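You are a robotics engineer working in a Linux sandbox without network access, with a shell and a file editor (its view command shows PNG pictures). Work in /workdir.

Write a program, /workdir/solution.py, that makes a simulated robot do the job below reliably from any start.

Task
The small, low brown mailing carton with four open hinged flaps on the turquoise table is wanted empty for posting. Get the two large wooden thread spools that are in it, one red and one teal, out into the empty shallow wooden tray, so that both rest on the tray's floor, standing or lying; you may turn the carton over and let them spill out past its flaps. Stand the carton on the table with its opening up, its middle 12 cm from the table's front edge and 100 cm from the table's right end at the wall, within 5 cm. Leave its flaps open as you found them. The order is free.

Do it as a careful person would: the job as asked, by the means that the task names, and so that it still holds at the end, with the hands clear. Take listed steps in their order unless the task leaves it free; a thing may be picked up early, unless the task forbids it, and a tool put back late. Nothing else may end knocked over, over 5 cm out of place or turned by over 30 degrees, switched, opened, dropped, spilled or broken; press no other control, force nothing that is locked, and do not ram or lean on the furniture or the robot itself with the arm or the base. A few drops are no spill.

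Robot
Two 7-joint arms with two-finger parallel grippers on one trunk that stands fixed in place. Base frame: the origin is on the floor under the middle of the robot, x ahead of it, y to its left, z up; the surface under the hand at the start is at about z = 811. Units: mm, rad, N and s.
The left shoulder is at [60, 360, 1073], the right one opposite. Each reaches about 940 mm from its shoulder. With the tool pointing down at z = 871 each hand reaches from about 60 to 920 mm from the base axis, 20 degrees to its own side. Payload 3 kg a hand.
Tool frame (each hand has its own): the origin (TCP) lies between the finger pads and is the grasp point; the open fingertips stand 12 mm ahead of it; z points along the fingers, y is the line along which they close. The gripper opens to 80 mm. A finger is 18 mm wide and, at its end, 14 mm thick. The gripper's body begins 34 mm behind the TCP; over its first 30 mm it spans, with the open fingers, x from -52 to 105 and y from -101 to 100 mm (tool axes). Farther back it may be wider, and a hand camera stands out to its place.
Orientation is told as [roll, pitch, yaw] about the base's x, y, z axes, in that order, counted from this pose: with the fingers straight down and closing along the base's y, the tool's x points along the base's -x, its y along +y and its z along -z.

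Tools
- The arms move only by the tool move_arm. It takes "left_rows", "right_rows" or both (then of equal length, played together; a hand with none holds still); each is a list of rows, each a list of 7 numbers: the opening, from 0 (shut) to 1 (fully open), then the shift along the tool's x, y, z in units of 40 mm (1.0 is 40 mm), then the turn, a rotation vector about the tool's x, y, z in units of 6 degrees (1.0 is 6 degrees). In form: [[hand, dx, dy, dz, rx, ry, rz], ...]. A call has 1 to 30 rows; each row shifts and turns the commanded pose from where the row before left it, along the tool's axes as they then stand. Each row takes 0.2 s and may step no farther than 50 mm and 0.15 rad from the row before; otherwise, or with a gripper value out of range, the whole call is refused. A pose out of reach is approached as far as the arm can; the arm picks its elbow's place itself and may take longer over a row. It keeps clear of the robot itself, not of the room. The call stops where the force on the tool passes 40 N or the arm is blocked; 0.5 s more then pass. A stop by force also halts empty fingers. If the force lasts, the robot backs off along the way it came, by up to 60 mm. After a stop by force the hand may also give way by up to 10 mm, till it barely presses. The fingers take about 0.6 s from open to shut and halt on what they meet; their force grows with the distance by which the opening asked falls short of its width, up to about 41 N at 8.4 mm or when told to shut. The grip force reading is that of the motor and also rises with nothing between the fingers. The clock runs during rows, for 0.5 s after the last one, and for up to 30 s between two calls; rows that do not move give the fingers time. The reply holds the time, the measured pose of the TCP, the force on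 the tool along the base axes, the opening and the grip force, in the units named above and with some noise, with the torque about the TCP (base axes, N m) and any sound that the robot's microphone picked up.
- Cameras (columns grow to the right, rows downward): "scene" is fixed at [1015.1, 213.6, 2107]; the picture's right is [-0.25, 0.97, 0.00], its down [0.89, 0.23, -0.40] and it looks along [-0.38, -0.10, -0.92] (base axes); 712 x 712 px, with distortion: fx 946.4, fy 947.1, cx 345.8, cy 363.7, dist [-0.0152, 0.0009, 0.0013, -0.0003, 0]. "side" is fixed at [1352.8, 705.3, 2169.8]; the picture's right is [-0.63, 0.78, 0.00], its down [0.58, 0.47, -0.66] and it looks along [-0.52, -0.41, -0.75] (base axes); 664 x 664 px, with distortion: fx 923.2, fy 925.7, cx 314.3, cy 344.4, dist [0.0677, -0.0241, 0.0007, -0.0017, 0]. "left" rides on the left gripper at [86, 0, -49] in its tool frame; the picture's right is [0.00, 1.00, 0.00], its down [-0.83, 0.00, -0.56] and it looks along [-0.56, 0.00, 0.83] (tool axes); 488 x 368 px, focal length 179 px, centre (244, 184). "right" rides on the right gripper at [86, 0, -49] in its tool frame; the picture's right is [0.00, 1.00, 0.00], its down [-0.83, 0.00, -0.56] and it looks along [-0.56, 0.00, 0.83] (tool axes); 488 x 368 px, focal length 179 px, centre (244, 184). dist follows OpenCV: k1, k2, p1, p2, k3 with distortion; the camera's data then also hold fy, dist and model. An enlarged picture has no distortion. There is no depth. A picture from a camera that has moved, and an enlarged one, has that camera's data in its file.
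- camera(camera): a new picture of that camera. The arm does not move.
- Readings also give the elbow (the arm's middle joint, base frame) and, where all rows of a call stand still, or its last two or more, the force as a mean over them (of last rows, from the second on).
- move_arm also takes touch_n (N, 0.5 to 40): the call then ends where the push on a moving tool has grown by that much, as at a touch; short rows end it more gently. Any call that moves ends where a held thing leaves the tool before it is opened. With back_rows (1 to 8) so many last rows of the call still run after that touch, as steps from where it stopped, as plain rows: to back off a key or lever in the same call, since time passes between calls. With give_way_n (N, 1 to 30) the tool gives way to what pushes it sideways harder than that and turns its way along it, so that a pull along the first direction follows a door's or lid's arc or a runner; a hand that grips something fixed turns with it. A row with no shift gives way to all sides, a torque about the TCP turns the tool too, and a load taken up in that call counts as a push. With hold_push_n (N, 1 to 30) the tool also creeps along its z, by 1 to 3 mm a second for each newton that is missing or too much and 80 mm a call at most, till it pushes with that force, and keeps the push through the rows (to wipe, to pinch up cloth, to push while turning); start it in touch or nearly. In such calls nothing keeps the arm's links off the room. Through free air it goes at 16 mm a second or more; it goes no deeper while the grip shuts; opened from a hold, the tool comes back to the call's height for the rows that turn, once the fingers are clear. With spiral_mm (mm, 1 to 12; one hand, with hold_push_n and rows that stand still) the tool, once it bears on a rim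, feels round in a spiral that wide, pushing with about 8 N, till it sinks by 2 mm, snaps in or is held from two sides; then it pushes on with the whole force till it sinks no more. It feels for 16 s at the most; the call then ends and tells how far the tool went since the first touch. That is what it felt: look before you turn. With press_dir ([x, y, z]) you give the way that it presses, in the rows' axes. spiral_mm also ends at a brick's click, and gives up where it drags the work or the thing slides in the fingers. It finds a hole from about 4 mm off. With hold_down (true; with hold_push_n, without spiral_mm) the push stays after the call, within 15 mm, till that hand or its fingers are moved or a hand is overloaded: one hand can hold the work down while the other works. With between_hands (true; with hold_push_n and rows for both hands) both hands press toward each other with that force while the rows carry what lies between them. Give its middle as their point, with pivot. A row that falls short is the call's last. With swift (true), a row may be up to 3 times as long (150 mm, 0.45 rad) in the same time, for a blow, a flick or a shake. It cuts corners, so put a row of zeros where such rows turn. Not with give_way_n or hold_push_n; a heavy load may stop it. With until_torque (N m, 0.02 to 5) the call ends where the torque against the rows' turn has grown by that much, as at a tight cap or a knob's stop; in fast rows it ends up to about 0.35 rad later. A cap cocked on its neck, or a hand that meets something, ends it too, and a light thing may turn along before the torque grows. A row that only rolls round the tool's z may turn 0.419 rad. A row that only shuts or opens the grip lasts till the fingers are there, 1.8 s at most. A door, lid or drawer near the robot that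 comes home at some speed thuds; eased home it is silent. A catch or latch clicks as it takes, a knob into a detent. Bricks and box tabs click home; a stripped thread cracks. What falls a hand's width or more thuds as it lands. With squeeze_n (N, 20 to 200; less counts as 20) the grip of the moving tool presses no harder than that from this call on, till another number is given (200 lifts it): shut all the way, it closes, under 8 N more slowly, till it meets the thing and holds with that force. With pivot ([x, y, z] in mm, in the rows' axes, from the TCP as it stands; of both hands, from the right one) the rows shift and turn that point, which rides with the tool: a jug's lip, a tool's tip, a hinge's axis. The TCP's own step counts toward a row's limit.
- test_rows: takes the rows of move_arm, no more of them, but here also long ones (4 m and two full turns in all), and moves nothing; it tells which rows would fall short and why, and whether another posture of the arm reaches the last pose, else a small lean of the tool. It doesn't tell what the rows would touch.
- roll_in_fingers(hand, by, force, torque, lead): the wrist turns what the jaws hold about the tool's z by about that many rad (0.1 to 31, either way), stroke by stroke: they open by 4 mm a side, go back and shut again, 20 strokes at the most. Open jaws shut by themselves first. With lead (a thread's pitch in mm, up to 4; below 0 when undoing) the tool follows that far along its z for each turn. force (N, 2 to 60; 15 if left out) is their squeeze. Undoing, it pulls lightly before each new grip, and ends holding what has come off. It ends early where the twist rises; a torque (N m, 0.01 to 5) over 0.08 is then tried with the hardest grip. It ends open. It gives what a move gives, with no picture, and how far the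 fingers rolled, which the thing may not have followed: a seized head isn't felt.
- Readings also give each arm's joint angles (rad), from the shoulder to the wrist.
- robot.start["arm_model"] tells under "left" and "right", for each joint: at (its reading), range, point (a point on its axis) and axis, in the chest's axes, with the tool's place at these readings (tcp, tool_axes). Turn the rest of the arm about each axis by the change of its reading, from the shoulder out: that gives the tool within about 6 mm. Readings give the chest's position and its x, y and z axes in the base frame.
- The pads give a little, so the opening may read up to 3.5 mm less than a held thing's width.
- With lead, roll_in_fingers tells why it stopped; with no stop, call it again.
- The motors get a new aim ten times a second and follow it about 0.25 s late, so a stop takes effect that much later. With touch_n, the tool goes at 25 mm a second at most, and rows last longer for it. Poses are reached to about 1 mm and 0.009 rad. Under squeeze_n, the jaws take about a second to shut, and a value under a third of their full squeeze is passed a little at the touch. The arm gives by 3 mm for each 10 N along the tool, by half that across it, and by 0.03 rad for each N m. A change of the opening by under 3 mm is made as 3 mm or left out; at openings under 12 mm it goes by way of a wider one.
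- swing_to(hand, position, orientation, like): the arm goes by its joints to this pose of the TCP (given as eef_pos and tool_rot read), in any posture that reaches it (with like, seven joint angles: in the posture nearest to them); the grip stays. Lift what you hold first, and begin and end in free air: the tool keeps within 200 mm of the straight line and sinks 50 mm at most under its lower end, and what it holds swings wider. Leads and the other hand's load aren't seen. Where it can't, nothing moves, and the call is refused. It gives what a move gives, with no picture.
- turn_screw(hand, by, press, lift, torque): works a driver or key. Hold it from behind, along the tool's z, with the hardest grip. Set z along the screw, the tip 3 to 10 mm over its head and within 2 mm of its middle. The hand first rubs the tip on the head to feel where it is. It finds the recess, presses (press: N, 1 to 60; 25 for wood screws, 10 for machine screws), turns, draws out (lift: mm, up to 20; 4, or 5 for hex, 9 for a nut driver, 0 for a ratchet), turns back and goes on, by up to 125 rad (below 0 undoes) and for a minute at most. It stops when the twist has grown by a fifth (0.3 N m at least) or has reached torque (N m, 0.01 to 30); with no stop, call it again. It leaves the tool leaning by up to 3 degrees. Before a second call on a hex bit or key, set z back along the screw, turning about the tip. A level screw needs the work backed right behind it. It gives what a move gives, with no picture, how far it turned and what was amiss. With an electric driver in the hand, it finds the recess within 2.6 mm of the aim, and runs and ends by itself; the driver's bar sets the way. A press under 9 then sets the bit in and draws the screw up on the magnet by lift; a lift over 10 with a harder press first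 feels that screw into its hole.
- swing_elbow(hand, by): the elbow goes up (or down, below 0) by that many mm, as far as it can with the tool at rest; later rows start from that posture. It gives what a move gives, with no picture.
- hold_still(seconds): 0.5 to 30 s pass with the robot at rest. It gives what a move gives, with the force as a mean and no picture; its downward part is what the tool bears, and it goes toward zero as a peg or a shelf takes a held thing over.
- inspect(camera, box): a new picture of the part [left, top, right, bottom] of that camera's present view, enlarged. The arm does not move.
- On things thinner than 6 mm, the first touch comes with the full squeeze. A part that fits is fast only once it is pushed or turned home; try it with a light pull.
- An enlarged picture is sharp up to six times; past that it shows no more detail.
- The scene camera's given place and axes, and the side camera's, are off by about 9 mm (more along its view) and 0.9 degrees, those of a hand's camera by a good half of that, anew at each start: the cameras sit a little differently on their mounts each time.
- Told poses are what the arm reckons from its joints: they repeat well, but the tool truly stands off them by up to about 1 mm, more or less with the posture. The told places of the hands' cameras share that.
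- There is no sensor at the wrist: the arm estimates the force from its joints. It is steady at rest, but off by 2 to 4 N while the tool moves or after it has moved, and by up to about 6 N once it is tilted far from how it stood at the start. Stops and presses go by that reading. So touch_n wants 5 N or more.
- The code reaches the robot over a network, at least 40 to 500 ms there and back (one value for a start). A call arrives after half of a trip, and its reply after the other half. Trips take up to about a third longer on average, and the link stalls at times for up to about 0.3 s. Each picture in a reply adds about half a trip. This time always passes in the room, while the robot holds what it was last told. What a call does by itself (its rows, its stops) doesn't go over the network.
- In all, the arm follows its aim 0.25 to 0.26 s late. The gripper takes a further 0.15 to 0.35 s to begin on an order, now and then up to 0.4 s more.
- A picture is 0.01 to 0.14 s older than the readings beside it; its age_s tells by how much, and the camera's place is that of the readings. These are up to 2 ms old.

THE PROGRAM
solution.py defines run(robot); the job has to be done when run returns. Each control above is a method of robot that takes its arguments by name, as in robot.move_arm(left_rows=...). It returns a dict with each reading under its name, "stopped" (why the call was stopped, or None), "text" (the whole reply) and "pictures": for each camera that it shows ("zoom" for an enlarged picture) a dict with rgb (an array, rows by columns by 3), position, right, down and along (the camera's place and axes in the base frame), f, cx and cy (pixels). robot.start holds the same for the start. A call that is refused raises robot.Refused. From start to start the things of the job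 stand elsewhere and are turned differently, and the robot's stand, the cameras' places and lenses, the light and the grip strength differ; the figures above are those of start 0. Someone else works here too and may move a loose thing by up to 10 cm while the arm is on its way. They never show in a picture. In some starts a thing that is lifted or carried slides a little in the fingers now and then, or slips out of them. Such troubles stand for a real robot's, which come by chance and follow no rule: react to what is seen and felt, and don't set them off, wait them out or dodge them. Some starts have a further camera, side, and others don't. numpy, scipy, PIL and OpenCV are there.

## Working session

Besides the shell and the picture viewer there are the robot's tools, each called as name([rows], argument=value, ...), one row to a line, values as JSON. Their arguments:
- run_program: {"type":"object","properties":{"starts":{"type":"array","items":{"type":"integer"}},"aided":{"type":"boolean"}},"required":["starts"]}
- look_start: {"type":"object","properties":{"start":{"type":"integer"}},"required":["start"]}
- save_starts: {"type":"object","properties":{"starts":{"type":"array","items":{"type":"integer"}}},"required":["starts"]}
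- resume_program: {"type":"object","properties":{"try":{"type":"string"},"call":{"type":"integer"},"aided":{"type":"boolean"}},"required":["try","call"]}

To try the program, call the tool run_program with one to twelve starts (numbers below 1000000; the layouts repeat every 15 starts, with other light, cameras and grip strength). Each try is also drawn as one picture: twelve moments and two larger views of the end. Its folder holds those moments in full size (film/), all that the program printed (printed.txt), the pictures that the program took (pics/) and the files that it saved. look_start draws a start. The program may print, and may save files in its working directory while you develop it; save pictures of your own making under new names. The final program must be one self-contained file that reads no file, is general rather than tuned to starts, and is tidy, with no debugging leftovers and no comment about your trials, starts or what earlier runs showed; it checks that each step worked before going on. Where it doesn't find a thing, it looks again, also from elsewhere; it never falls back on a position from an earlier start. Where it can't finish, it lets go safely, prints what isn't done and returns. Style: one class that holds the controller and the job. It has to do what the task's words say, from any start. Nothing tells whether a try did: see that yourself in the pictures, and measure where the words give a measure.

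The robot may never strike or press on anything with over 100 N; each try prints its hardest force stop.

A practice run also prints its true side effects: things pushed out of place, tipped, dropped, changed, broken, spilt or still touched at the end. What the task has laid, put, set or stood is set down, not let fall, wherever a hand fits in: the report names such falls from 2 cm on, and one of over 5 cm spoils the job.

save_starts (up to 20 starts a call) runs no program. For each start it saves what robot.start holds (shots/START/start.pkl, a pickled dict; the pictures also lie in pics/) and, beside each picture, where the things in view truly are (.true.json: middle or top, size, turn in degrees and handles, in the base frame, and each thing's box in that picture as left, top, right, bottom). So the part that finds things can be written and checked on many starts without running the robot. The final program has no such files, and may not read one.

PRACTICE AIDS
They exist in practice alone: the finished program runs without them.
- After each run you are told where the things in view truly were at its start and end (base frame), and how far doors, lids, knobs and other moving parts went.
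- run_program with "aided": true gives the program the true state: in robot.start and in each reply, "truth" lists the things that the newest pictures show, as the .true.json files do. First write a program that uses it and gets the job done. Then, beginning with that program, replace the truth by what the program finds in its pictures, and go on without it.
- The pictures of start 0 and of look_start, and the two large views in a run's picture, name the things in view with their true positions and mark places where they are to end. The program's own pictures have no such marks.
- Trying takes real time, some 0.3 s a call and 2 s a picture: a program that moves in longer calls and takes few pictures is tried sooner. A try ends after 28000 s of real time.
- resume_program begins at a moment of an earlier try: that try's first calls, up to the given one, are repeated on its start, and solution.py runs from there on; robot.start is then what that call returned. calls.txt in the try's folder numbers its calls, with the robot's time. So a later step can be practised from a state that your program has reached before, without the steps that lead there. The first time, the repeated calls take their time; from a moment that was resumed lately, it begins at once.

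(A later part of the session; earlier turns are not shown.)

```bash
cd /workdir; sed -n 1,420p solution.py
```

```text
"""Empty the mailing carton's two spools into the tray and stand the carton at its place.

The right arm does the work, guided by its hand camera. It picks the spools out one by one, after
raking any that the jaws cannot get at toward the carton's middle, and slides the carton by a flap.

Lengths are in mm and angles in degrees. A pose on the table is [x, y, heading], the carton's
state is its pose followed by its four flaps' angles, and a solid is (centre, axes, half sizes).
"""
from itertools import product
from types import SimpleNamespace

import cv2
import numpy as np
from scipy import ndimage
from scipy.spatial.transform import Rotation

# ---- Shapes of the things and of the hand ----

UP = np.array([0.0, 0.0, 1.0])
TABLE_Z = 811.0
TABLE_BAND = 10.0                       # the wooden border round the turquoise top
BARE_DEPTH = 268.0                      # the strip of table in front of the sewing things
CLUTTER_HEIGHT = 300.0
WALL_ROOM = 170.0                       # kept free at the table's right end
CLEAR_Z = TABLE_Z + 198.0               # safely above the flaps

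SPOOL_RADIUS, SPOOL_HALF = 19.0, 28.0
CARTON_HALF, CARTON_HEIGHT, CARD = (85.0, 120.0), 96.0, 4.0     # its x points at the low flap
HINGE_HEIGHT, FLAP_LENGTH = (98.0, 93.0), 83.0
USUAL_FLAPS, WIDEST_FLAP = (165.0, 110.0, 110.0, 110.0), 170.0
TRAY_HALF, TRAY_HEIGHT, TRAY_WALL, TRAY_FLOOR = (110.0, 140.0), 50.0, 7.0, 5.0


def unit(v):
    return v / np.maximum(np.linalg.norm(v, axis=-1, keepdims=True), 1e-9)


def dot(a, b):
    return (a * b).sum(-1)


def wrap(angle, low=-180.0):
    return (angle - low) % 360.0 + low


def heading(angle):
    a = np.radians(angle)
    return np.stack([np.cos(a), np.sin(a), 0.0 * a], -1)


def spin(angle):
    """Rotation about the vertical."""
    x = heading(angle)
    return np.stack([x, np.cross(UP, x), np.broadcast_to(UP, x.shape)], -1)


def tool_axes(yaw, side_lean=0.0, pitch=0.0):
    """Fingers down, turned by yaw and then leant about the tool's x and y."""
    lean = Rotation.from_euler('XY', np.stack(np.broadcast_arrays(side_lean, pitch), -1), degrees=True)
    return spin(yaw) @ np.diag([-1.0, 1, -1]) @ lean.as_matrix()


def tool_angles(axes):
    """The inverse of tool_axes."""
    return Rotation.from_matrix(np.diag([-1.0, 1, -1]) @ axes).as_euler('ZXY', degrees=True) * [-1, 1, 1]


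def foot(pose):
    return np.array([pose[0], pose[1], TABLE_Z])


def in_frame(pose, point):
    return (point - foot(pose)) @ spin(pose[2])


def from_frame(pose, point):
    return foot(pose) + point @ spin(pose[2]).T


def open_box(pose, half, height, wall, floor):
    """A floor and four walls."""
    solids = [(foot(pose) + UP * floor / 2, spin(pose[2]), np.array([half[0] - wall, half[1] - wall, floor / 2]))]
    for k in range(4):
        axes = spin(pose[2] + 90 * k)
        solids.append((foot(pose) + axes @ [half[k % 2] - wall / 2, 0, height / 2], axes,
                       np.array([wall / 2, half[1 - k % 2], height / 2])))
    return solids


def table_solids(table):
    """The whole top and its turquoise part. The table's pose is that of its front right corner."""
    half = np.array([350.0, 1200.0, 15.0])
    centre = from_frame(table, half * [1, 1, -1])
    return [(centre, spin(table[2]), half - [inset, inset, 0]) for inset in (0.0, TABLE_BAND)]


def clutter_solid(table):
    """The sewing things behind the bare strip of the table."""
    half = np.array([300.0, 1500.0, CLUTTER_HEIGHT])
    return from_frame(table, [BARE_DEPTH + half[0], 1000, 0]), spin(table[2]), half


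def wall_solid(table):
    """The wall at the table's right end, with the things that stand along it."""
    half = np.array([900.0, 300.0, 900.0])
    return from_frame(table, [0, WALL_ROOM - half[1], 0]), spin(table[2]), half


def tray_solids(tray):
    return open_box(tray, TRAY_HALF, TRAY_HEIGHT, TRAY_WALL, TRAY_FLOOR)


def flap_solid(carton, k):
    """The axes run from the hinge to the tip, along the hinge, and through the card."""
    out, along, _ = spin(carton[2] + 90 * k).T
    angle = np.radians(carton[3 + k])
    rise = UP * np.sin(angle) - out * np.cos(angle)
    hinge = foot(carton) + out * CARTON_HALF[k % 2] + UP * HINGE_HEIGHT[k % 2]
    return (hinge + rise * FLAP_LENGTH / 2, np.column_stack([rise, along, np.cross(rise, along)]),
            np.array([FLAP_LENGTH / 2, CARTON_HALF[1 - k % 2] - 2, CARD / 2]))


def with_flap(carton, k, angle):
    return np.where(np.arange(len(carton)) == 3 + k, angle, carton)


def carton_solids(carton):
    return open_box(carton, CARTON_HALF, CARTON_HEIGHT, CARD, CARD) + [flap_solid(carton, k) for k in range(4)]


def funnel_solids(carton):
    """The carton for a hand that enters it: walls and flaps are filled out from behind."""
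    floor, *plates = carton_solids(carton)
    behind = [[25.0, 0, 0]] * 4 + [[0, 0, -25.0]] * 4
    return [floor] + [(centre + axes @ b, axes, half + np.abs(b)) for (centre, axes, half), b in zip(plates, behind)]


def half_height(spool):
    return SPOOL_HALF * abs(spool.axis[2]) + SPOOL_RADIUS * np.hypot(*spool.axis[:2])


def solid_distance(points, solids):
    flat = np.ascontiguousarray(points.reshape(-1, 3).T, np.float32)
    nearest = np.full(flat.shape[1], 1e9, np.float32)
    for centre, axes, half in solids:
        over = np.abs(np.float32(axes.T) @ flat - np.float32(centre @ axes)[:, None]) - np.float32(half)[:, None]
        depth = np.minimum(over.max(0), 0)
        np.maximum(over, 0, out=over)
        np.minimum(nearest, np.sqrt((over * over).sum(0)) + depth, out=nearest)
    return nearest.reshape(points.shape[:-1])


def spool_distance(points, spool):
    offset = points - spool.centre
    along = offset @ spool.axis
    side = np.sqrt(np.maximum(np.einsum('...i,...i', offset, offset) - along ** 2, 0)) - SPOOL_RADIUS
    end = np.abs(along) - SPOOL_HALF
    return np.hypot(np.maximum(side, 0), np.maximum(end, 0)) + np.minimum(np.maximum(side, end), 0)


def distance(points, solids, spools):
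    """From each point to the nearest thing; below zero inside one."""
    return np.min([solid_distance(points, solids)] + [spool_distance(points, s) for s in spools], axis=0)


def edge_points(solids, step):
    """Points along the longer edges of each solid, and the edges' directions."""
    points, directions = [], []
    for centre, axes, half in solids:
        for k in range(3):
            count = int(2 * half[k] / step)
            line = np.outer((np.arange(count) + 0.5) * 2 / max(count, 1) - 1, half[k] * axes[:, k])
            corners = np.array([(-1, -1), (-1, 1), (1, -1), (1, 1)]) @ (half * axes).T[[k - 1, k - 2]]
            points.append((centre + corners[:, None] + line).reshape(-1, 3))
            directions.append(np.tile(axes[:, k], (4 * count, 1)))
    return np.vstack(points), np.vstack(directions)


def loft(sections, step):
    """Points on the edges of a stack of polygons."""
    rings = np.array(sections, float)
    starts = np.vstack([*rings, *rings[:-1]])
    ends = np.vstack([*np.roll(rings, 1, 1), *rings[1:]])
    points = [np.linspace(a, b, int(np.linalg.norm(b - a) / step) + 2) for a, b in zip(starts, ends)]
    return np.unique(np.round(np.vstack(points), 1), axis=0)


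def hand_outline():
    """Points on the shut hand with its camera (tool axes), and which way each goes as it opens."""
    def block(x0, x1, y0, y1, z):
        return [(x0, y0, z), (x1, y0, z), (x1, y1, z), (x0, y1, z)]

    def lozenge(middle, end, y, z):
        side = [(end, -y, z), (middle, -30, z), (middle, 30, z), (end, y, z)]
        return side + [(-a, -b, c) for a, b, c in side]

    finger = loft([block(-9, 9, 0, 14, 12), block(-9, 9, 0, 15, -6), block(-10.5, 10.5, 5, 26, -27)], 8)
    body = np.vstack([
        loft([lozenge(17, 17, 92, -34), lozenge(20, 19, 101, -44)], 9),
        loft([lozenge(20, 19, 101, -52), lozenge(26, 20, 101, -75), lozenge(32, 20, 101, -100)], 12),
        loft([lozenge(44, 22, 95, -110), lozenge(44, 22, 95, -135)], 18),
        loft([block(-52, -20, -17, 17, -44), block(-52, -20, -17, 17, -82)], 10),
        loft([[(98, y, -45), (112, y, -65), (92, y, -79), (77, y, -58)] for y in (-13, 13)], 8),
        np.linspace((85, 0, -63), (30, 0, -87), 8),
        loft([46 * heading(np.arange(0, 360, 30)) + z * UP for z in (-107, -230)], 20)])
    sides = np.repeat([1, -1, 0], [len(finger), len(finger), len(body)])
    return np.vstack([finger, finger * [1, -1, 1], body]), sides


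HAND_POINTS, HAND_SIDES = hand_outline()


def hand_solids(position, axes, opening):
    """The parts of the hand that stand in its camera's view."""
    parts = [((0, side * (opening / 2 + 8), 2), (11, 10, 12)) for side in (-1, 1)]
    parts += [((0, side * (opening / 2 + 16), -22), (13, 14, 14)) for side in (-1, 1)]
    parts += [((0, 0, -50), (22, 103, 18))]
    return [(position + axes @ centre, axes, np.array(half, float)) for centre, half in parts]


# ---- Planning ----
# A plan gives the hand's position, axes and opening at the work, its way from there into free air,
# and the least gap that it keeps from things.

SHOULDER = np.array([60.0, -360.0, 1073.0])
UPPER_ARM, FOREARM = 326.6, 392.8       # between the joints' axes
UPPER_SKEW, FOREARM_SKEW = 14.6, 12.1   # of those lines against the links' own axes
WRIST_BACK, WRIST_OFFSET = 207.0, 88.0
WRIST_REACH = (330.0, 708.0)
WRIST_RANGE = ([-110.0, 22.0, -195.0], [110.0, 150.0, 105.0])
ARM_RADII = np.array([62.0, 62.0, 62.0, 45.0])
YAW_RANGE = (-90, 250)
FULL_OPENING, FLAP_OPENING = 80.0, 44.0
TIP = 12.0                              # the fingertips, ahead of the TCP
HOVER = 9.0                             # a raking fingertip begins to feel this far above the spool
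LEAST_DEPTH = 55.0                      # the carton's middle stays this far inside the table's edge


def signed_angle(a, b, axis):
    return np.degrees(np.arctan2(dot(np.cross(a, b), axis), dot(a, b)))


def corner(a, b, opposite):
    """A triangle's angle between its sides a and b."""
    return np.degrees(np.arccos(np.clip((a * a + b * b - opposite * opposite) / (2 * a * b), -1, 1)))


def arm_posture(position, axes):
    """The arm at each tool pose, with its elbow on top and so away from the door at its side.

    Gives its joint angles, the centres of balls that enclose the wrist and the forearm's end,
    how far it would have to stretch, and how far it is past any of its limits.
    """
    ahead = axes[..., 2]
    flange, forearm = position - WRIST_BACK * ahead, position - SHOULDER
    for _ in range(6):
        left = unit(np.cross(forearm, ahead))
        wrist = flange + WRIST_OFFSET * np.cross(left, ahead)
        x, y, z = np.moveaxis(wrist - SHOULDER, -1, 0)
        reach = np.hypot(np.hypot(x, y), z)
        bearing, fall = np.degrees(np.arctan2(y, x)), np.degrees(np.arctan2(np.hypot(x, y), z))
        forearm_fall = fall + corner(FOREARM, reach, UPPER_ARM) + FOREARM_SKEW
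        forearm = heading(bearing) * heading(forearm_fall)[..., 1:2] + UP * heading(forearm_fall)[..., :1]
    upper_fall = fall - corner(UPPER_ARM, reach, FOREARM) - UPPER_SKEW
    joints = np.stack([bearing, upper_fall, 0 * reach, forearm_fall - upper_fall,
                       signed_angle(heading(bearing + 90), left, forearm), signed_angle(forearm, ahead, left),
                       wrap(signed_angle(wrist - flange, axes[..., 0], ahead), -225.0)], -1)
    balls = np.stack([wrist - 10 * left, wrist + 28 * left, wrist + 65 * left, wrist + 80 * left - 90 * forearm], -2)
    stretch = reach - np.clip(reach, *WRIST_REACH)
    twist = np.abs(joints[..., 4:] - np.clip(joints[..., 4:], *WRIST_RANGE)).sum(-1)
    return SimpleNamespace(joints=joints, balls=balls, stretch=stretch, strain=np.abs(stretch) + twist)


def strain(axes, *positions):
    return sum(arm_posture(position, axes).strain for position in positions)


def within_reach(position, axes, most_lean=0):
    """The pose, leant outward and then drawn in as far as the arm's length demands."""
    outward, lean = unit((position - SHOULDER) * [1, 1, 0]), 0
    while arm_posture(position, axes).stretch > 0:
        if lean < most_lean:
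            axes, lean = Rotation.from_rotvec(2 * np.cross(outward, UP), degrees=True).as_matrix() @ axes, lean + 2
        else:
            position = position - 4 * outward
    return position, axes


def way_out(axes, share, rise):
    """Away from the work: straight up (share 0), back along the fingers (1), or in between."""
    way = UP * (1 - share[:, None]) - axes[..., 2] * share[:, None]
    return way * rise / way[:, 2:]


def overhead(position, axes, height):
    """The position, raised till the open hand is above that height."""
    open_hand = HAND_POINTS + np.outer(HAND_SIDES, [0, FULL_OPENING / 2, 0])
    return position + max(height - position[2] - (open_hand @ axes[2]).min(), 0) * UP


def hand_gaps(position, axes, opening, way, solids, spools, passes=1):
    """Distances from things of n hands with their wrists, as they stand and as they travel along their ways.

    Each pass tries every point of a hand at another part of its way.
    """
    points = position[:, None] + HAND_POINTS @ axes.transpose(0, 2, 1)
    points += (HAND_SIDES * opening[:, None] / 2)[..., None] * axes[:, None, :, 1]
    points = np.concatenate([points, arm_posture(position, axes).balls], 1).astype(np.float32)
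    radius = np.r_[np.zeros(len(HAND_POINTS)), ARM_RADII]
    stagger = np.arange(points.shape[1]) * 0.618 % 1
    shares = [0 * stagger] + [((stagger + k) / passes) ** 2 for k in range(passes)]
    return np.hstack([distance(points + np.float32(share[:, None] * way[:, None]), solids, spools) - radius
                      for share in shares])


def optimise(build, room, ranges, enough, rng):
    """Search for a plan by damped least squares from many random beginnings.

    build(parameters) gives n plans, each with flaws (to be kept small) and a fault (to be
    nil); room(plans, passes) gives their gaps, which are to be at least enough.
    Returns the faultless plans, best first, each with its least gap.
    """
    low, high = np.array(ranges, float).T

    def plans_at(phases):
        return build(low + (high - low) * (1 + np.sin(phases)) / 2)

    def residuals(phases):
        flat, parts = phases.reshape(-1, len(low)), []
        for i in range(0, len(flat), 50):
            plans = plans_at(flat[i:i + 50])
            tightness = np.maximum(enough - room(plans, 1), 0) ** 2 / 4
            parts.append(np.column_stack([tightness, plans.flaws, 20 * plans.fault]))
        return np.vstack(parts).reshape(*phases.shape[:-1], -1)

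    crowd = np.arcsin(rng.uniform(-0.98, 0.98, (12000, len(low))))
    crowd = crowd[np.argsort(plans_at(crowd).fault, kind='stable')[:1000]]
    errors, identity = residuals(crowd), np.eye(len(low))
    for generation in range(18):
        keep = np.argsort(dot(errors, errors))[:max(int(60 * 0.8 ** generation), 6)]
        crowd, errors = crowd[keep], errors[keep]
        slopes = (residuals(crowd[:, None] + 0.004 * identity) - errors[:, None]) / 0.004
        normal, push = slopes @ slopes.transpose(0, 2, 1), slopes @ errors[..., None]
        scale = dot(errors, errors)[:, None, None] * identity + 1e-6 * identity
        steps = np.stack([-gain * np.linalg.solve(normal + damping * scale, push)[..., 0]
                          for gain, damping in ((1.7, 0.5), (1.5, 3), (1.3, 20), (1, 200))], 1)
        moved = np.concatenate([crowd[:, None], crowd[:, None] + steps], 1)
        results = np.concatenate([errors[:, None], residuals(moved[:, 1:])], 1)
        best = np.arange(len(crowd)), dot(results, results).argmin(1)
        crowd, errors = moved[best], results[best]
    plans = plans_at(crowd)
    plans.gap = room(plans, 12).min(1)
    plans.cost = dot(errors, errors) + np.maximum(enough - plans.gap, 0) ** 4 / 8
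    return [SimpleNamespace(**{name: value[i] for name, value in vars(plans).items()})
            for i in np.argsort(plans.cost) if plans.fault[i] < 1]


def plan_grasp(spool, others, solids, rng):
    """Pinch a spool across its side or, where it lies, by its two ends."""
    upward = unit(UP - spool.axis * spool.axis[2])

    def build(parameters):
        yaw, side_lean, pitch, slide, pad, offset, opening, share = parameters.T
        axes = tool_axes(yaw, side_lean, pitch)
        closing, ahead = axes[..., 1], axes[..., 2]
        skew = np.degrees(np.arcsin(np.minimum(np.abs(closing @ spool.axis), 1)))
        by_ends = skew > 50
        skew = np.where(by_ends, 90 - skew, skew)
        slope = np.tan(np.radians(skew))
        play = np.maximum(np.where(by_ends, 11 - SPOOL_HALF * slope, SPOOL_HALF - 3 - SPOOL_RADIUS * slope), 0)
        pinched = spool.centre + (slide * play)[:, None] * np.where(by_ends[:, None], upward, spool.axis)
        position = pinched + offset[:, None] * closing - pad[:, None] * ahead
        way = way_out(axes, share, CLEAR_Z - spool.centre[2] + half_height(spool))
        off_middle = np.linalg.norm(np.cross(spool.centre - position, closing), axis=1)
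        flaws = [off_middle / 10, (pad + 3) / 5, skew / 10, offset / 8, side_lean / 25, pitch / 20,
                 (opening - FULL_OPENING) / 30, way[:, :2] / 100]
        fault = np.maximum(skew - np.where(by_ends, 18, 33), 0) + strain(axes, position, position + way)
        return SimpleNamespace(position=position, axes=axes, opening=opening, way=way,
                               flaws=np.column_stack(flaws), fault=fault)

    def room(plans, passes):
        hand = plans.position, plans.axes, plans.opening
        across = np.outer(plans.opening, np.linspace(-0.5, 0.5, 16))[..., None] * plans.axes[:, None, :, 1]
        between_tips = (plans.position + TIP * plans.axes[..., 2])[:, None] + across
        return np.hstack([hand_gaps(*hand, plans.way, solids, [spool, *others], passes),
                          distance(between_tips, solids, others)])

    ranges = [YAW_RANGE, (-40, 40), (-35, 45), (-1, 1), (-6, 6), (-16, 16), (50, FULL_OPENING), (0, 1)]
    return optimise(build, room, ranges, 8.0, rng)


def plan_rake(spool, shift, others, solids, rng):
    """Set one fingertip on a spool's highest part, so as to draw it part of the way through shift.

    A lying spool slides along its axis but rolls across it, out from under the finger, and any
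    other tips: so the stroke is limited.
    """
    ahead, upright, level = unit(shift), spool.axis[2], np.hypot(*spool.axis[:2])
    top = (spool.centre + SPOOL_HALF * np.tanh(5 * upright) * spool.axis
           + SPOOL_RADIUS * np.tanh(5 * level) * unit(UP - upright * spool.axis))
    if abs(upright) > 0.15:
        along, across, stroke = ahead, np.cross(UP, ahead), 50 * ahead
        spans = [(-15, 10), (-10, 10)] if level < 0.15 else [(-3, 4), (-3, 3)]
    else:
        along, across = (v * (1 if v @ ahead > 0 else -1) for v in (spool.axis, unit(np.cross(UP, spool.axis))))
        spans = [(-18, 22), (-8, 6)]
        stroke = (shift @ along * along + 2 * shift @ across * across) * [1, 1, 0]
        stroke *= min(1, 40 / max(stroke @ across, 1), 70 / np.linalg.norm(stroke))

    def build(parameters):
        yaw, side_lean, pitch, finger, lengthwise, crosswise, length, opening, share = parameters.T
        axes = tool_axes(yaw, side_lean, pitch)
        edge = np.sign(finger) * (opening / 2 + 7) - 7 * np.tanh(axes[:, 2, 1] * 12)
        lowest = np.column_stack([-9 * np.tanh(axes[:, 2, 0] * 12), edge, np.full(len(yaw), TIP)])
        touched = top + np.outer(lengthwise, along) + np.outer(crosswise, across)
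        position = touched - np.einsum('nij,nj->ni', axes, lowest) + HOVER * UP
        way, strokes = way_out(axes, share, CLEAR_Z - top[2] + 2 * half_height(spool)), np.outer(length, stroke)
        flaws = [side_lean / 30, pitch / 12, (lengthwise + 8) / 8, (crosswise + 3) / 4, 6 * (1 - length)]
        fault = strain(axes, position, position + way, position + strokes)
        return SimpleNamespace(position=position, axes=axes, opening=opening, way=way, stroke=strokes,
```

```bash
cd /workdir; sed -n 420,860p solution.py
```

```text
        return SimpleNamespace(position=position, axes=axes, opening=opening, way=way, stroke=strokes,
                               flaws=np.column_stack(flaws), fault=fault)

    def room(plans, passes):
        hand = plans.axes, plans.opening
        return np.hstack([hand_gaps(plans.position, *hand, plans.way, solids, [spool, *others], passes),
                          hand_gaps(plans.position - HOVER * UP, *hand, plans.stroke, solids, others, passes)])

    ranges = [YAW_RANGE, (-50, 50), (-35, 45), (-1, 1), *spans, (0.4, 1), (0, FULL_OPENING), (0, 1)]
    return optimise(build, room, ranges, 6.0, rng)


def plan_setting(spool, grasp, tray, others, solids, rng):
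    """Where and how to set a grasped spool down in the tray. The hand leans as it did, as far as there is room."""
    held_centre, held_axis = (spool.centre - grasp.position) @ grasp.axes * [1, 0, 1], spool.axis @ grasp.axes
    old_yaw, old_side_lean, old_pitch = tool_angles(grasp.axes)
    floor, *walls = tray_solids(tray)

    def build(parameters):
        x, y, yaw, side_change, pitch_change = parameters.T
        axes = tool_axes(yaw, old_side_lean + side_change, old_pitch + pitch_change)
        upright = np.minimum(np.abs(axes[:, 2] @ held_axis), 1)
        height = SPOOL_HALF * upright + SPOOL_RADIUS * np.sqrt(1 - upright ** 2)
        centre = from_frame(tray, np.column_stack([x, y, TRAY_FLOOR + height]))
        position = centre - axes @ held_centre
        way = UP - axes[..., 1] * axes[:, 2:, 1]        # as steep as it can be along the pads
        way *= (CLEAR_Z - TABLE_Z) / way[:, 2:]
        tilt = np.degrees(np.minimum(np.arcsin(upright), np.arccos(upright)))
        flaws = [x / 40, y / 60, wrap(yaw - old_yaw) / 60, side_change / 12, pitch_change / 12, tilt / 5]
        flaws += [np.maximum(85 - np.linalg.norm(centre - other.centre, axis=1), 0) / 4 for other in others]
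        fault = strain(axes, position, position + way)
        return SimpleNamespace(position=position, axes=axes, opening=np.full(len(x), FULL_OPENING), way=way,
                               centre=centre, flaws=np.column_stack(flaws), fault=fault)

    def room(plans, passes):
        hand = plans.position, plans.axes, plans.opening
        descent = plans.centre[:, None] + np.linspace(0, 1, 12)[:, None] * plans.way[:, None]
        return np.hstack([hand_gaps(*hand, plans.way, solids + walls, others, max(passes, 3)),
                          hand_gaps(*hand, plans.way, [floor], [], 0) + 8,
                          distance(descent, solids + walls, others) - SPOOL_HALF])

    x_room, y_room = np.array(TRAY_HALF) - TRAY_WALL - 45
    return optimise(build, room, [(-x_room, x_room), (-y_room, y_room), YAW_RANGE, (-25, 25), (-25, 25)], 14.0, rng)


def plan_slide(carton, goal, table, solids, spools):
    """The carton's states on its way over the table to the goal, with a detour where it needs room."""
    goal = np.array([*goal, *carton[3:]])
    outline = in_frame(carton, edge_points(carton_solids(carton), 12)[0])

    def leg(a, b):
        return np.linspace(a, b, int(np.ceil(np.linalg.norm((b - a)[:3] * [1, 1, 3]) / 14)) + 1)[1:]

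    def route(x, y, ends):
        detour = np.r_[spin(table[2]) @ [x, y, 0], np.zeros(4)]
        corners = [carton, carton + ends[0] * detour, goal + ends[1] * detour, goal]
        return np.vstack([carton, *map(leg, corners, corners[1:])])

    def gap(state):
        return distance(from_frame(state, outline), solids, spools).min()

    def depth(state):
        return in_frame(table, foot(state))[0]

    first_gap, least_gap, least_depth = gap(carton) - 1, np.clip(gap(goal) - 1, 3, 8), min(LEAST_DEPTH, depth(carton))
    routes = [route(*detour) for detour in product(range(0, -61, -12), (0, 25, 50, 90), ((1, 1), (1, 0), (0, 1)))]
    for path in sorted(routes, key=len):
        if all(depth(path[i]) >= least_depth and gap(path[i]) >= min(least_gap, first_gap + 4 * i)
               for i in reversed(range(len(path)))):
            return path
    return None


def plan_flap_holds(path, flaps, skews, solids, spools):
    """Ways of taking a flap between the fingers and going with it through the carton's states, best first."""
    plans = []
    for k in flaps:
        centres, frames, _ = map(np.array, zip(*[flap_solid(carton, k) for carton in path]))
        for flip, shift, skew, pitch in product((-1, 1), (-55, 0, 55), skews, (-45, -25, 0, 25, 45)):
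            lean = Rotation.from_euler('XY', [skew, pitch], degrees=True).as_matrix()
            axes = frames @ np.array([[0, 0, -1], [flip, 0, 0], [0, -flip, 0]]) @ lean
            positions, ways = centres + frames @ [FLAP_LENGTH / 2 - 12, shift, 0], 75 * frames[..., 0]
            tops = np.array([overhead(p, a, CLEAR_Z) for p, a in zip(positions + ways, axes)])
            if strain(axes, positions, tops).any():
                continue
            opening = FLAP_OPENING + 0.7 * abs(skew)
            hands = positions, axes, np.full(len(path), opening), ways
            own = min(hand_gaps(*(part[[i]] for part in hands), carton_solids(path[i]), [], 4).min() for i in (0, -1))
            other = hand_gaps(*(part[::2] for part in hands), solids, spools).min()
            plans.append(SimpleNamespace(
                position=positions[0], axes=axes[0], opening=opening, way=ways[0], gap=min(own, other + 6),
                path=path, poses=list(zip(positions, axes)), loose_opening=13 + 20 * np.tan(np.radians(abs(skew))),
                cost=abs(shift) / 55 + abs(pitch) / 25 + abs(skew) / 10 + max(20 - other, 0) / 8))
    return sorted(plans, key=lambda plan: plan.cost)


def choose(plans, least_gap):
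    return next((plan for plan in plans if plan.gap >= least_gap), None)


# ---- Seeing the table, the tray and the carton ----
# A scene is one vector: the camera's shift and turn on its mount, the table's and the tray's poses,
# and the carton's state.

MOUNT, TABLE, TRAY, CARTON, CARTON_POSE = slice(0, 6), slice(6, 9), slice(9, 12), slice(12, 19), slice(12, 15)
MOUNT_ERROR = np.array([5, 5, 5, 0.5, 0.5, 0.5])


def scene_solids(scene):
    return table_solids(scene[TABLE]) + tray_solids(scene[TRAY]) + carton_solids(scene[CARTON])


def grid(pose, xs, ys):
    """Points on the table, laid out in the pose's frame."""
    return from_frame(pose, np.stack(np.meshgrid(xs, ys, [0], indexing='ij'), -1).reshape(-1, 3))


def blur(image, sigma):
    return cv2.GaussianBlur(image, (0, 0), sigma)


def make_view(shot, hand):
    """A picture with its camera, and its edges as vectors at twice the angle of their normals."""
    rgb = shot['rgb'].astype(np.float32)
    logs = np.log(blur(rgb, 0.5) + 12)
    squared = ((cv2.Sobel(logs, -1, 1, 0) + 1j * cv2.Sobel(logs, -1, 0, 1)) ** 2).sum(2) / 64
    squared /= blur(np.abs(squared), 2.5) + 0.0006
    return SimpleNamespace(
        rgb=rgb, edges=np.dstack([squared.real, squared.imag]), hand=hand,
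        told=(np.array(shot['position']), np.column_stack([shot['right'], shot['down'], shot['along']])),
        f=float(shot['f']), middle=np.float32([shot['cx'], shot['cy']]) - 0.5)


def mounted(view, mount):
    """The view as seen from where the camera truly sits."""
    position, axes = view.told
    turn = Rotation.from_rotvec(mount[3:], degrees=True).as_matrix()
    return SimpleNamespace(**{**vars(view), 'position': position + axes @ mount[:3], 'axes': axes @ turn})


def project(view, points):
    local = (points - view.position.astype(points.dtype)) @ view.axes.astype(points.dtype)
    return view.f * local[..., :2] / np.maximum(local[..., 2:], 1) + view.middle


def sample(image, pixels):
    """The picture's values at the pixels, and zero outside it."""
    count = pixels.size // 2
    padded = np.zeros((-(-count // 1024) * 1024, 2), np.float32)
    padded[:count] = pixels.reshape(-1, 2)
    values = cv2.remap(image, padded.reshape(-1, 1024, 2), None, cv2.INTER_LINEAR)
    return values.reshape(len(padded), -1)[:count].reshape(pixels.shape[:-1] + image.shape[2:])


def first_hit(origin, rays, solids, inset=0.0):
    """How many times its length each ray goes before it meets a solid."""
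    flat = np.ascontiguousarray(rays.reshape(-1, 3).T, np.float32)
    nearest = np.full(flat.shape[1], np.inf, np.float32)
    for centre, axes, half in solids:
        rate = 1 / (np.float32(axes.T) @ flat + np.float32(1e-9))
        middle = np.float32((centre - origin) @ axes)[:, None] * rate
        spread = np.float32(half - inset)[:, None] * np.abs(rate)
        enter, leave = (middle - spread).max(0), (middle + spread).min(0)
        nearest = np.where((enter < leave) & (leave > 0), np.minimum(nearest, enter), nearest)
    return nearest.reshape(rays.shape[:-1])


def in_sight(view, points, solids):
    inside = (np.abs(project(view, points) - view.middle) < view.middle - 3).all(-1)
    return inside & (first_hit(view.position, points - view.position, [*solids, *view.hand], 0.6) > 1)


def edge_normals(view, points, directions):
    """Where points on edges fall in the picture, and the edges' normals there."""
    pixels = project(view, points)
    return pixels, unit(project(view, points + directions) - pixels)[..., ::-1] * np.float32([1, -1])


def edge_strength(edges, pixels, normals):
    value, x, y = sample(edges, pixels), normals[..., 0], normals[..., 1]
    return value[..., 0] * (x * x - y * y) + value[..., 1] * 2 * x * y


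def edge_support(views, solids, others):
    """How strongly the pictures show the solids' edges, on the mean over those in sight."""
    points, directions = edge_points(solids, 8)
    found = []
    for view in views:
        strength = edge_strength(blur(view.edges, 1.5), *edge_normals(view, points, directions))
        found.extend(strength[in_sight(view, points, [*solids, *others])])
    return sum(found) / (len(found) + 20)


def match_outline(views, solids, places, headings, sigma=2.5):
    """For each place: the pose there at which the solids' outline matches the edges best, and how well."""
    points, directions = edge_points(solids, 18 * sigma)
    above = np.array([0, 0, TABLE_Z + 400])
    shown = first_hit(above, points - above, solids, 0.6) > 1
    totals, counts = np.zeros((2, len(headings), len(places)))
    for view in views:
        edges = blur(view.edges, sigma)
        for i, turn in enumerate(spin(headings)):
            moved = np.float32(points[shown] @ turn.T) + np.float32(places * [1, 1, 0])[:, None]
            strength = edge_strength(edges, *edge_normals(view, moved, np.float32(directions[shown] @ turn.T)))
            totals[i] += np.clip(strength, -0.1, 1 / sigma).sum(1)
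            counts[i] += (strength != 0).sum(1)
    scores = totals / (counts + 20)
    return np.column_stack([places[:, :2], headings[scores.argmax(0)]]), scores.max(0)


def match_nearby(views, pose, solids, step):
    """The best of the poses within 14 steps, for solids that are given at the origin."""
    steps = step * np.arange(-14, 15)
    places, headings = grid(pose, steps, steps), pose[2] + steps[6:-6] / 2
    poses, scores = match_outline(views, solids, places, headings, max(step / 3.2, 0.8))
    return poses[scores.argmax()]


def find_table(views):
    """The front right corner of the largest turquoise patch at the table's height."""
    xs, ys = np.arange(250.0, 1000.0, 4.0), np.arange(-1100.0, 500.0, 4.0)
    points = grid(np.zeros(3), xs, ys)
    turquoise = np.zeros(len(points), bool)
    for view in views:
        red, green, blue = sample(view.rgb, project(view, points)).T
        turquoise |= (green > 1.2 * red + 5) & (np.abs(blue - green) < 0.2 * green) & in_sight(view, points, [])
    patches = ndimage.binary_opening(turquoise.reshape(len(xs), len(ys)), iterations=2)
    labels, count = ndimage.label(patches)
    if not count:
        return None
    rows, columns = np.nonzero(labels == 1 + np.bincount(labels[patches] - 1).argmax())
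    return np.array([np.percentile(xs[rows], 0.5) - TABLE_BAND, np.percentile(ys[columns], 0.3) - TABLE_BAND, 0.0])


def find_tray_and_carton(views, table):
    """The best pair of places for them anywhere on the bare strip of the table."""
    places = grid(table, np.arange(50, 230, 10), np.arange(130, 1150, 10))
    tray, carton = tray_solids(np.zeros(3)), carton_solids([0, 0, 0, *USUAL_FLAPS])
    trays, tray_scores = match_outline(views, tray, places, np.arange(-90.0, 90.0, 5.0))
    cartons, carton_scores = match_outline(views, carton, places, np.arange(0.0, 360.0, 5.0))
    apart = np.linalg.norm(places[:, None] - places, axis=-1) > min(TRAY_HALF) + min(CARTON_HALF)
    i, k = np.unravel_index(((tray_scores[:, None] + carton_scores) * apart).argmax(), apart.shape)
    return trays[i], np.array([*cartons[k], *USUAL_FLAPS])


def fit_scene(views, scene, free, widths):
    """Change the scene's free parts so that its edges fall on the pictures' edges, seeking these ever less widely."""
    free = np.concatenate([np.arange(len(scene))[part] for part in free])
    nudges = 0.05 * np.eye(len(scene))[free]
    expected = np.r_[np.zeros(MOUNT.stop), scene[MOUNT.stop:]]
    stiffness = np.r_[30 / MOUNT_ERROR ** 2, np.zeros(9), np.full(4, 6.0)][free]
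    for width in widths:
        solids = scene_solids(scene)
        points, directions = edge_points(solids, 12)
        nudged = [edge_points(scene_solids(scene + nudge), 12)[0] if nudge[MOUNT.stop:].any() else points
                  for nudge in nudges]
        normal, push = np.diag(stiffness + 0.05), stiffness * (expected - scene)[free]
        offsets = np.linspace(-2.5, 2.5, 31) * width
        for told in views:
            view = mounted(told, scene[MOUNT])
            seen = in_sight(view, points, [*solids, clutter_solid(scene[TABLE])]) & (points[:, 2] > TABLE_Z - 1)
            pixels, normals = edge_normals(view, points[seen], directions[seen])
            across = pixels[:, None] + offsets[:, None] * normals[:, None]
            strength = np.maximum(edge_strength(view.edges, across, normals[:, None]), 0)
            pull = strength ** 1.5 * np.exp(-(offsets / width) ** 2 / 2)
            total = pull.sum(1) + 1e-6
            trust = total * width / (total * width + 8)
            slopes = np.array([dot(project(mounted(told, (scene + nudge)[MOUNT]), moved[seen]) - pixels, normals)
                               for nudge, moved in zip(nudges, nudged)]) / 0.05
            normal += slopes * trust @ slopes.T
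            push += slopes * trust @ (pull @ offsets / total)
        scene = scene + 1.3 * np.linalg.solve(normal, push) @ nudges / 0.05
    return scene


def flap_score(view, flap, others):
    """A flap shows edges round its free sides and none on its face."""
    centre, axes, half = flap
    points, directions = edge_points([flap], 10)
    seen = in_sight(view, points, [flap, *others]) & ((points - centre) @ axes[:, 0] > 5 - half[0])
    rim = (edge_strength(view.edges, *edge_normals(view, points, directions)) - 0.25) @ seen
    spots = np.array(list(product(np.linspace(-0.8, 0.8, 12), np.linspace(-0.9, 0.9, 20), [0])))
    face = centre + spots * half @ axes.T
    marks = np.linalg.norm(sample(view.edges, project(view, face)), axis=1) @ in_sight(view, face, others)
    return rim - 0.7 * marks * abs(unit(view.position - centre) @ axes[:, 2])


def scan_flaps(views, scene, least_angle):
    """Try each flap at every angle. It keeps its present one unless another is clearly better."""
    carton = scene[CARTON]
    views = [SimpleNamespace(**{**vars(view), 'edges': blur(view.edges, 2.0)}) for view in views]
    for k in range(4):
        others = [solid for i, solid in enumerate(carton_solids(carton)) if i != 5 + k] + tray_solids(scene[TRAY])
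        states = [with_flap(carton, k, angle) for angle in (carton[3 + k], *np.arange(least_angle, 175.0, 3.0))]
        scores = [sum(flap_score(view, flap_solid(state, k), others) for view in views) for state in states]
        scores[0] += 15
        carton = states[np.argmax(scores)]
    return carton


# ---- Seeing the spools ----

RED, TEAL, WOOD, DEPTH = range(4)       # the layers of a view's odds
CARD_WARMTH = np.float32([0.26, 0.34])  # log of red over green and of green over blue, in neutral light
CLEAR_SHARPNESS = 0.8                   # of a spool's outline where its pose is right


def ramp(value, low, high):
    return np.clip((value - low) / (high - low), 0, 1)


def with_odds(told, scene):
    """Add to a view, for each pixel, what speaks for red thread, teal thread or a spool's wood
    in front of what the scene would show there, and how deep the scene lies."""
    view = mounted(told, scene[MOUNT])
    rows, columns = view.rgb.shape[:2]
    pixels = np.dstack(np.meshgrid(np.arange(columns), np.arange(rows)))
    rays = np.dstack([(pixels - view.middle) / view.f, np.ones((rows, columns))]) @ view.axes.T
    depths = np.array([first_hit(view.position, rays, solids) for solids in (
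        tray_solids(scene[TRAY]) + carton_solids(scene[CARTON]), table_solids(scene[TABLE])[1:],
        [clutter_solid(scene[TABLE]), *view.hand])])
    depth = np.minimum(depths.min(0), 2000)
    tan, table = (ndimage.binary_erosion(depths[k] == depth, iterations=3) for k in range(2))
    logs = np.log(blur(view.rgb, 0.7) + 6)
    warmth = logs[..., :2] - logs[..., 1:]
    if tan.sum() > 2000:
        warmth += CARD_WARMTH - np.median(warmth[tan], axis=0)
    red_green, green_blue = warmth[..., 0], warmth[..., 1]
    red = ramp(red_green - green_blue, 0.15, 0.45) * ramp(red_green, 0.2, 0.4)
    teal = ramp(red_green, 0.05, -0.15) * ramp(logs[..., 0] - np.log(blur(view.rgb[..., 0], 10) + 6), 0.35, 0.15)
    wood = ramp(red_green + green_blue, 0.2, 0.35) * (1 - red)
    view.odds = np.float32(np.dstack([red * (0.3 + (tan | table)) - 0.3, teal * (0.3 + tan) - 0.3,
                                      wood * table - np.maximum(red, teal) / 2, depth]))
    return view


def spool_model():
    """The half of a spool that faces a camera lying toward +y and +z.

    Patches have a place, a normal as long as their area, and whether they are thread. Edges
    have a place, a direction as long as they are, and whether they lie behind the near end.
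    """
    def ring(angles, radius, z):
        return radius * heading(angles) + z * UP

    def joined(parts):
        return [np.float32(np.vstack([np.broadcast_to(part[k], part[0].shape) for part in parts])) for k in range(3)]

    half, full = np.arange(15.0, 180.0, 25.0), np.arange(0.0, 360.0, 20.0)
    patches = [(ring(half, 17.8, z), 49 * heading(half), True) for z in np.linspace(-19, 19, 7)]
    patches += [(ring(half, 19, z), 50 * heading(half), False) for z in (-25, 25)]
    patches += [(ring(full[::step], radius, 28), 47 * UP, False) for step, radius in ((1, 15), (3, 8))]
    edges = [(ring(full, 19, 28), 6.6 * heading(full + 90), False)]
    edges += [(ring(half, radius, z), 8 * heading(half + 90), True) for z, radius in ((-28, 19), (-22, 18), (22, 19))]
    edges += [(ring(np.array([0.0, 180.0]), 17.8, z), 7 * UP, True) for z in np.linspace(-21, 21, 7)]
    return joined(patches), joined(edges)


SPOOL_PATCHES, SPOOL_EDGES = spool_model()


def odds_at(view, points):
    """The view's odds at the points, and which of these the scene does not hide."""
    odds = sample(view.odds, project(view, points))
    return odds, odds[..., DEPTH] > (points - np.float32(view.position)) @ np.float32(view.axes[:, 2]) - 8


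def spool_evidence(views, centres, axes, colour, sigma):
    """For each pose of a spool: what speaks for it by colour (in cm2), by edges (in cm),
    and how much edge would be in sight."""
    evidence = np.zeros((3, len(centres)))
    for view in views:
        toward = view.position - centres
        end = axes * np.where(dot(axes, toward) < 0, -1, 1)[:, None]
        side = np.cross(toward, end)
        frames = np.float32(np.stack([unit(side), np.cross(end, unit(side)), end], 1))
        sight = np.einsum('nij,nj->ni', frames, unit(toward))

        places, normals, thread = SPOOL_PATCHES
        odds, shown = odds_at(view, np.float32(centres)[:, None] + places @ frames)
        areas = np.maximum(sight @ normals.T, 0) * shown / 100
        evidence[0] += dot(np.where(thread[:, 0], odds[..., colour], odds[..., WOOD]), areas)

        places, directions, behind = SPOOL_EDGES
        points = np.float32(centres)[:, None] + places @ frames
        lengths = np.sqrt(np.maximum(dot(directions, directions) - (sight @ directions.T) ** 2, 0)) / 10
        end_on = ramp(np.linalg.norm(side, axis=1), 60, SPOOL_RADIUS)
        lengths *= odds_at(view, points)[1] * (1 - behind[:, 0] * end_on[:, None])
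        strength = edge_strength(blur(view.edges, sigma), *edge_normals(view, points, unit(directions) @ frames))
        evidence[1] += dot(np.minimum(strength, 1.5), lengths)
        evidence[2] += lengths.sum(1)
    return evidence


def refine_spool(views, spool, resting, rng):
    """Improve a spool's pose by trying ever nearer ones. A resting one keeps its height and tilt."""
    spread = np.repeat([4.0, 0.15] if resting else [7.0, 0.3], 3)
    if resting:
        lying = spool.axis[2] == 0
        spread *= [1, 1, 0, lying, lying, 0]
    pose = np.r_[spool.centre, spool.axis]
    for shrink in 0.75 ** np.arange(9):
        poses = pose + shrink * spread * rng.standard_normal((60 if resting else 150, 6))
        poses[:, 3:] = unit(poses[:, 3:])
        by_colour, by_edges, _ = spool_evidence(views, poses[:, :3], poses[:, 3:], spool.colour, 0.5 + 1.5 * shrink)
        pose = poses[np.argsort(-by_colour - by_edges)[:4]].mean(0)
    centre, axis = pose[:3], unit(pose[3:])
    by_colour, by_edges, outline = spool_evidence(views, centre[None], axis[None], spool.colour, 0.6)[:, 0]
    return SimpleNamespace(centre=centre, axis=axis, colour=spool.colour, score=by_colour + by_edges,
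                           by_colour=by_colour, outline=outline, sharpness=by_edges / (outline + 3))


def resting_places(scene):
    """Points on the floors of the carton and the tray, on the table round them, and on top of them."""
    places = grid(scene[TABLE], np.arange(-60.0, BARE_DEPTH - 10, 6), np.arange(150.0, 1250.0, 6))
    tray, carton = tray_solids(scene[TRAY]), carton_solids(scene[CARTON])
    above = foot(scene[CARTON]) + 20000 * UP
    layers = []
    for solids in ([table_solids(scene[TABLE])[0], tray[0], carton[0]], tray + carton):
        share = first_hit(above, places - above, solids)
        layers.append(above + (places - above)[share < 2] * share[share < 2, None])
    places = np.unique(np.round(np.vstack(layers)), axis=0)
    return places[solid_distance(places + SPOOL_RADIUS * UP, tray + carton) > 12]


def likeliest(spools):
    return max(spools, key=lambda spool: spool.score)


def credible(spools):
    return [spool for spool in spools if spool.by_colour > 0.5 and spool.sharpness > 0.4]


def find_spool(views, places, colour, others, rng):
    """The likeliest pose of a spool, standing, lying or leaning, beside the others or on top of them."""
    places = places[distance(places + 25 * UP, [], others) > 10]
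    hints = sum(sample(blur(np.maximum(view.odds, 0), 7), project(view, places + 30 * UP)) for view in views)
    tops = [other.centre + half_height(other) * UP + 7 * heading(np.arange(0, 360, 60)) for other in others]
    likely = np.vstack([places[np.argsort(-hints[:, colour] - hints[:, WOOD] / 2)[:300]], *tops])
    turns = np.vstack([UP, heading(np.arange(0.0, 180.0, 15.0))])
    heights = np.where(turns[:, 2:] > 0, SPOOL_HALF, SPOOL_RADIUS)
```

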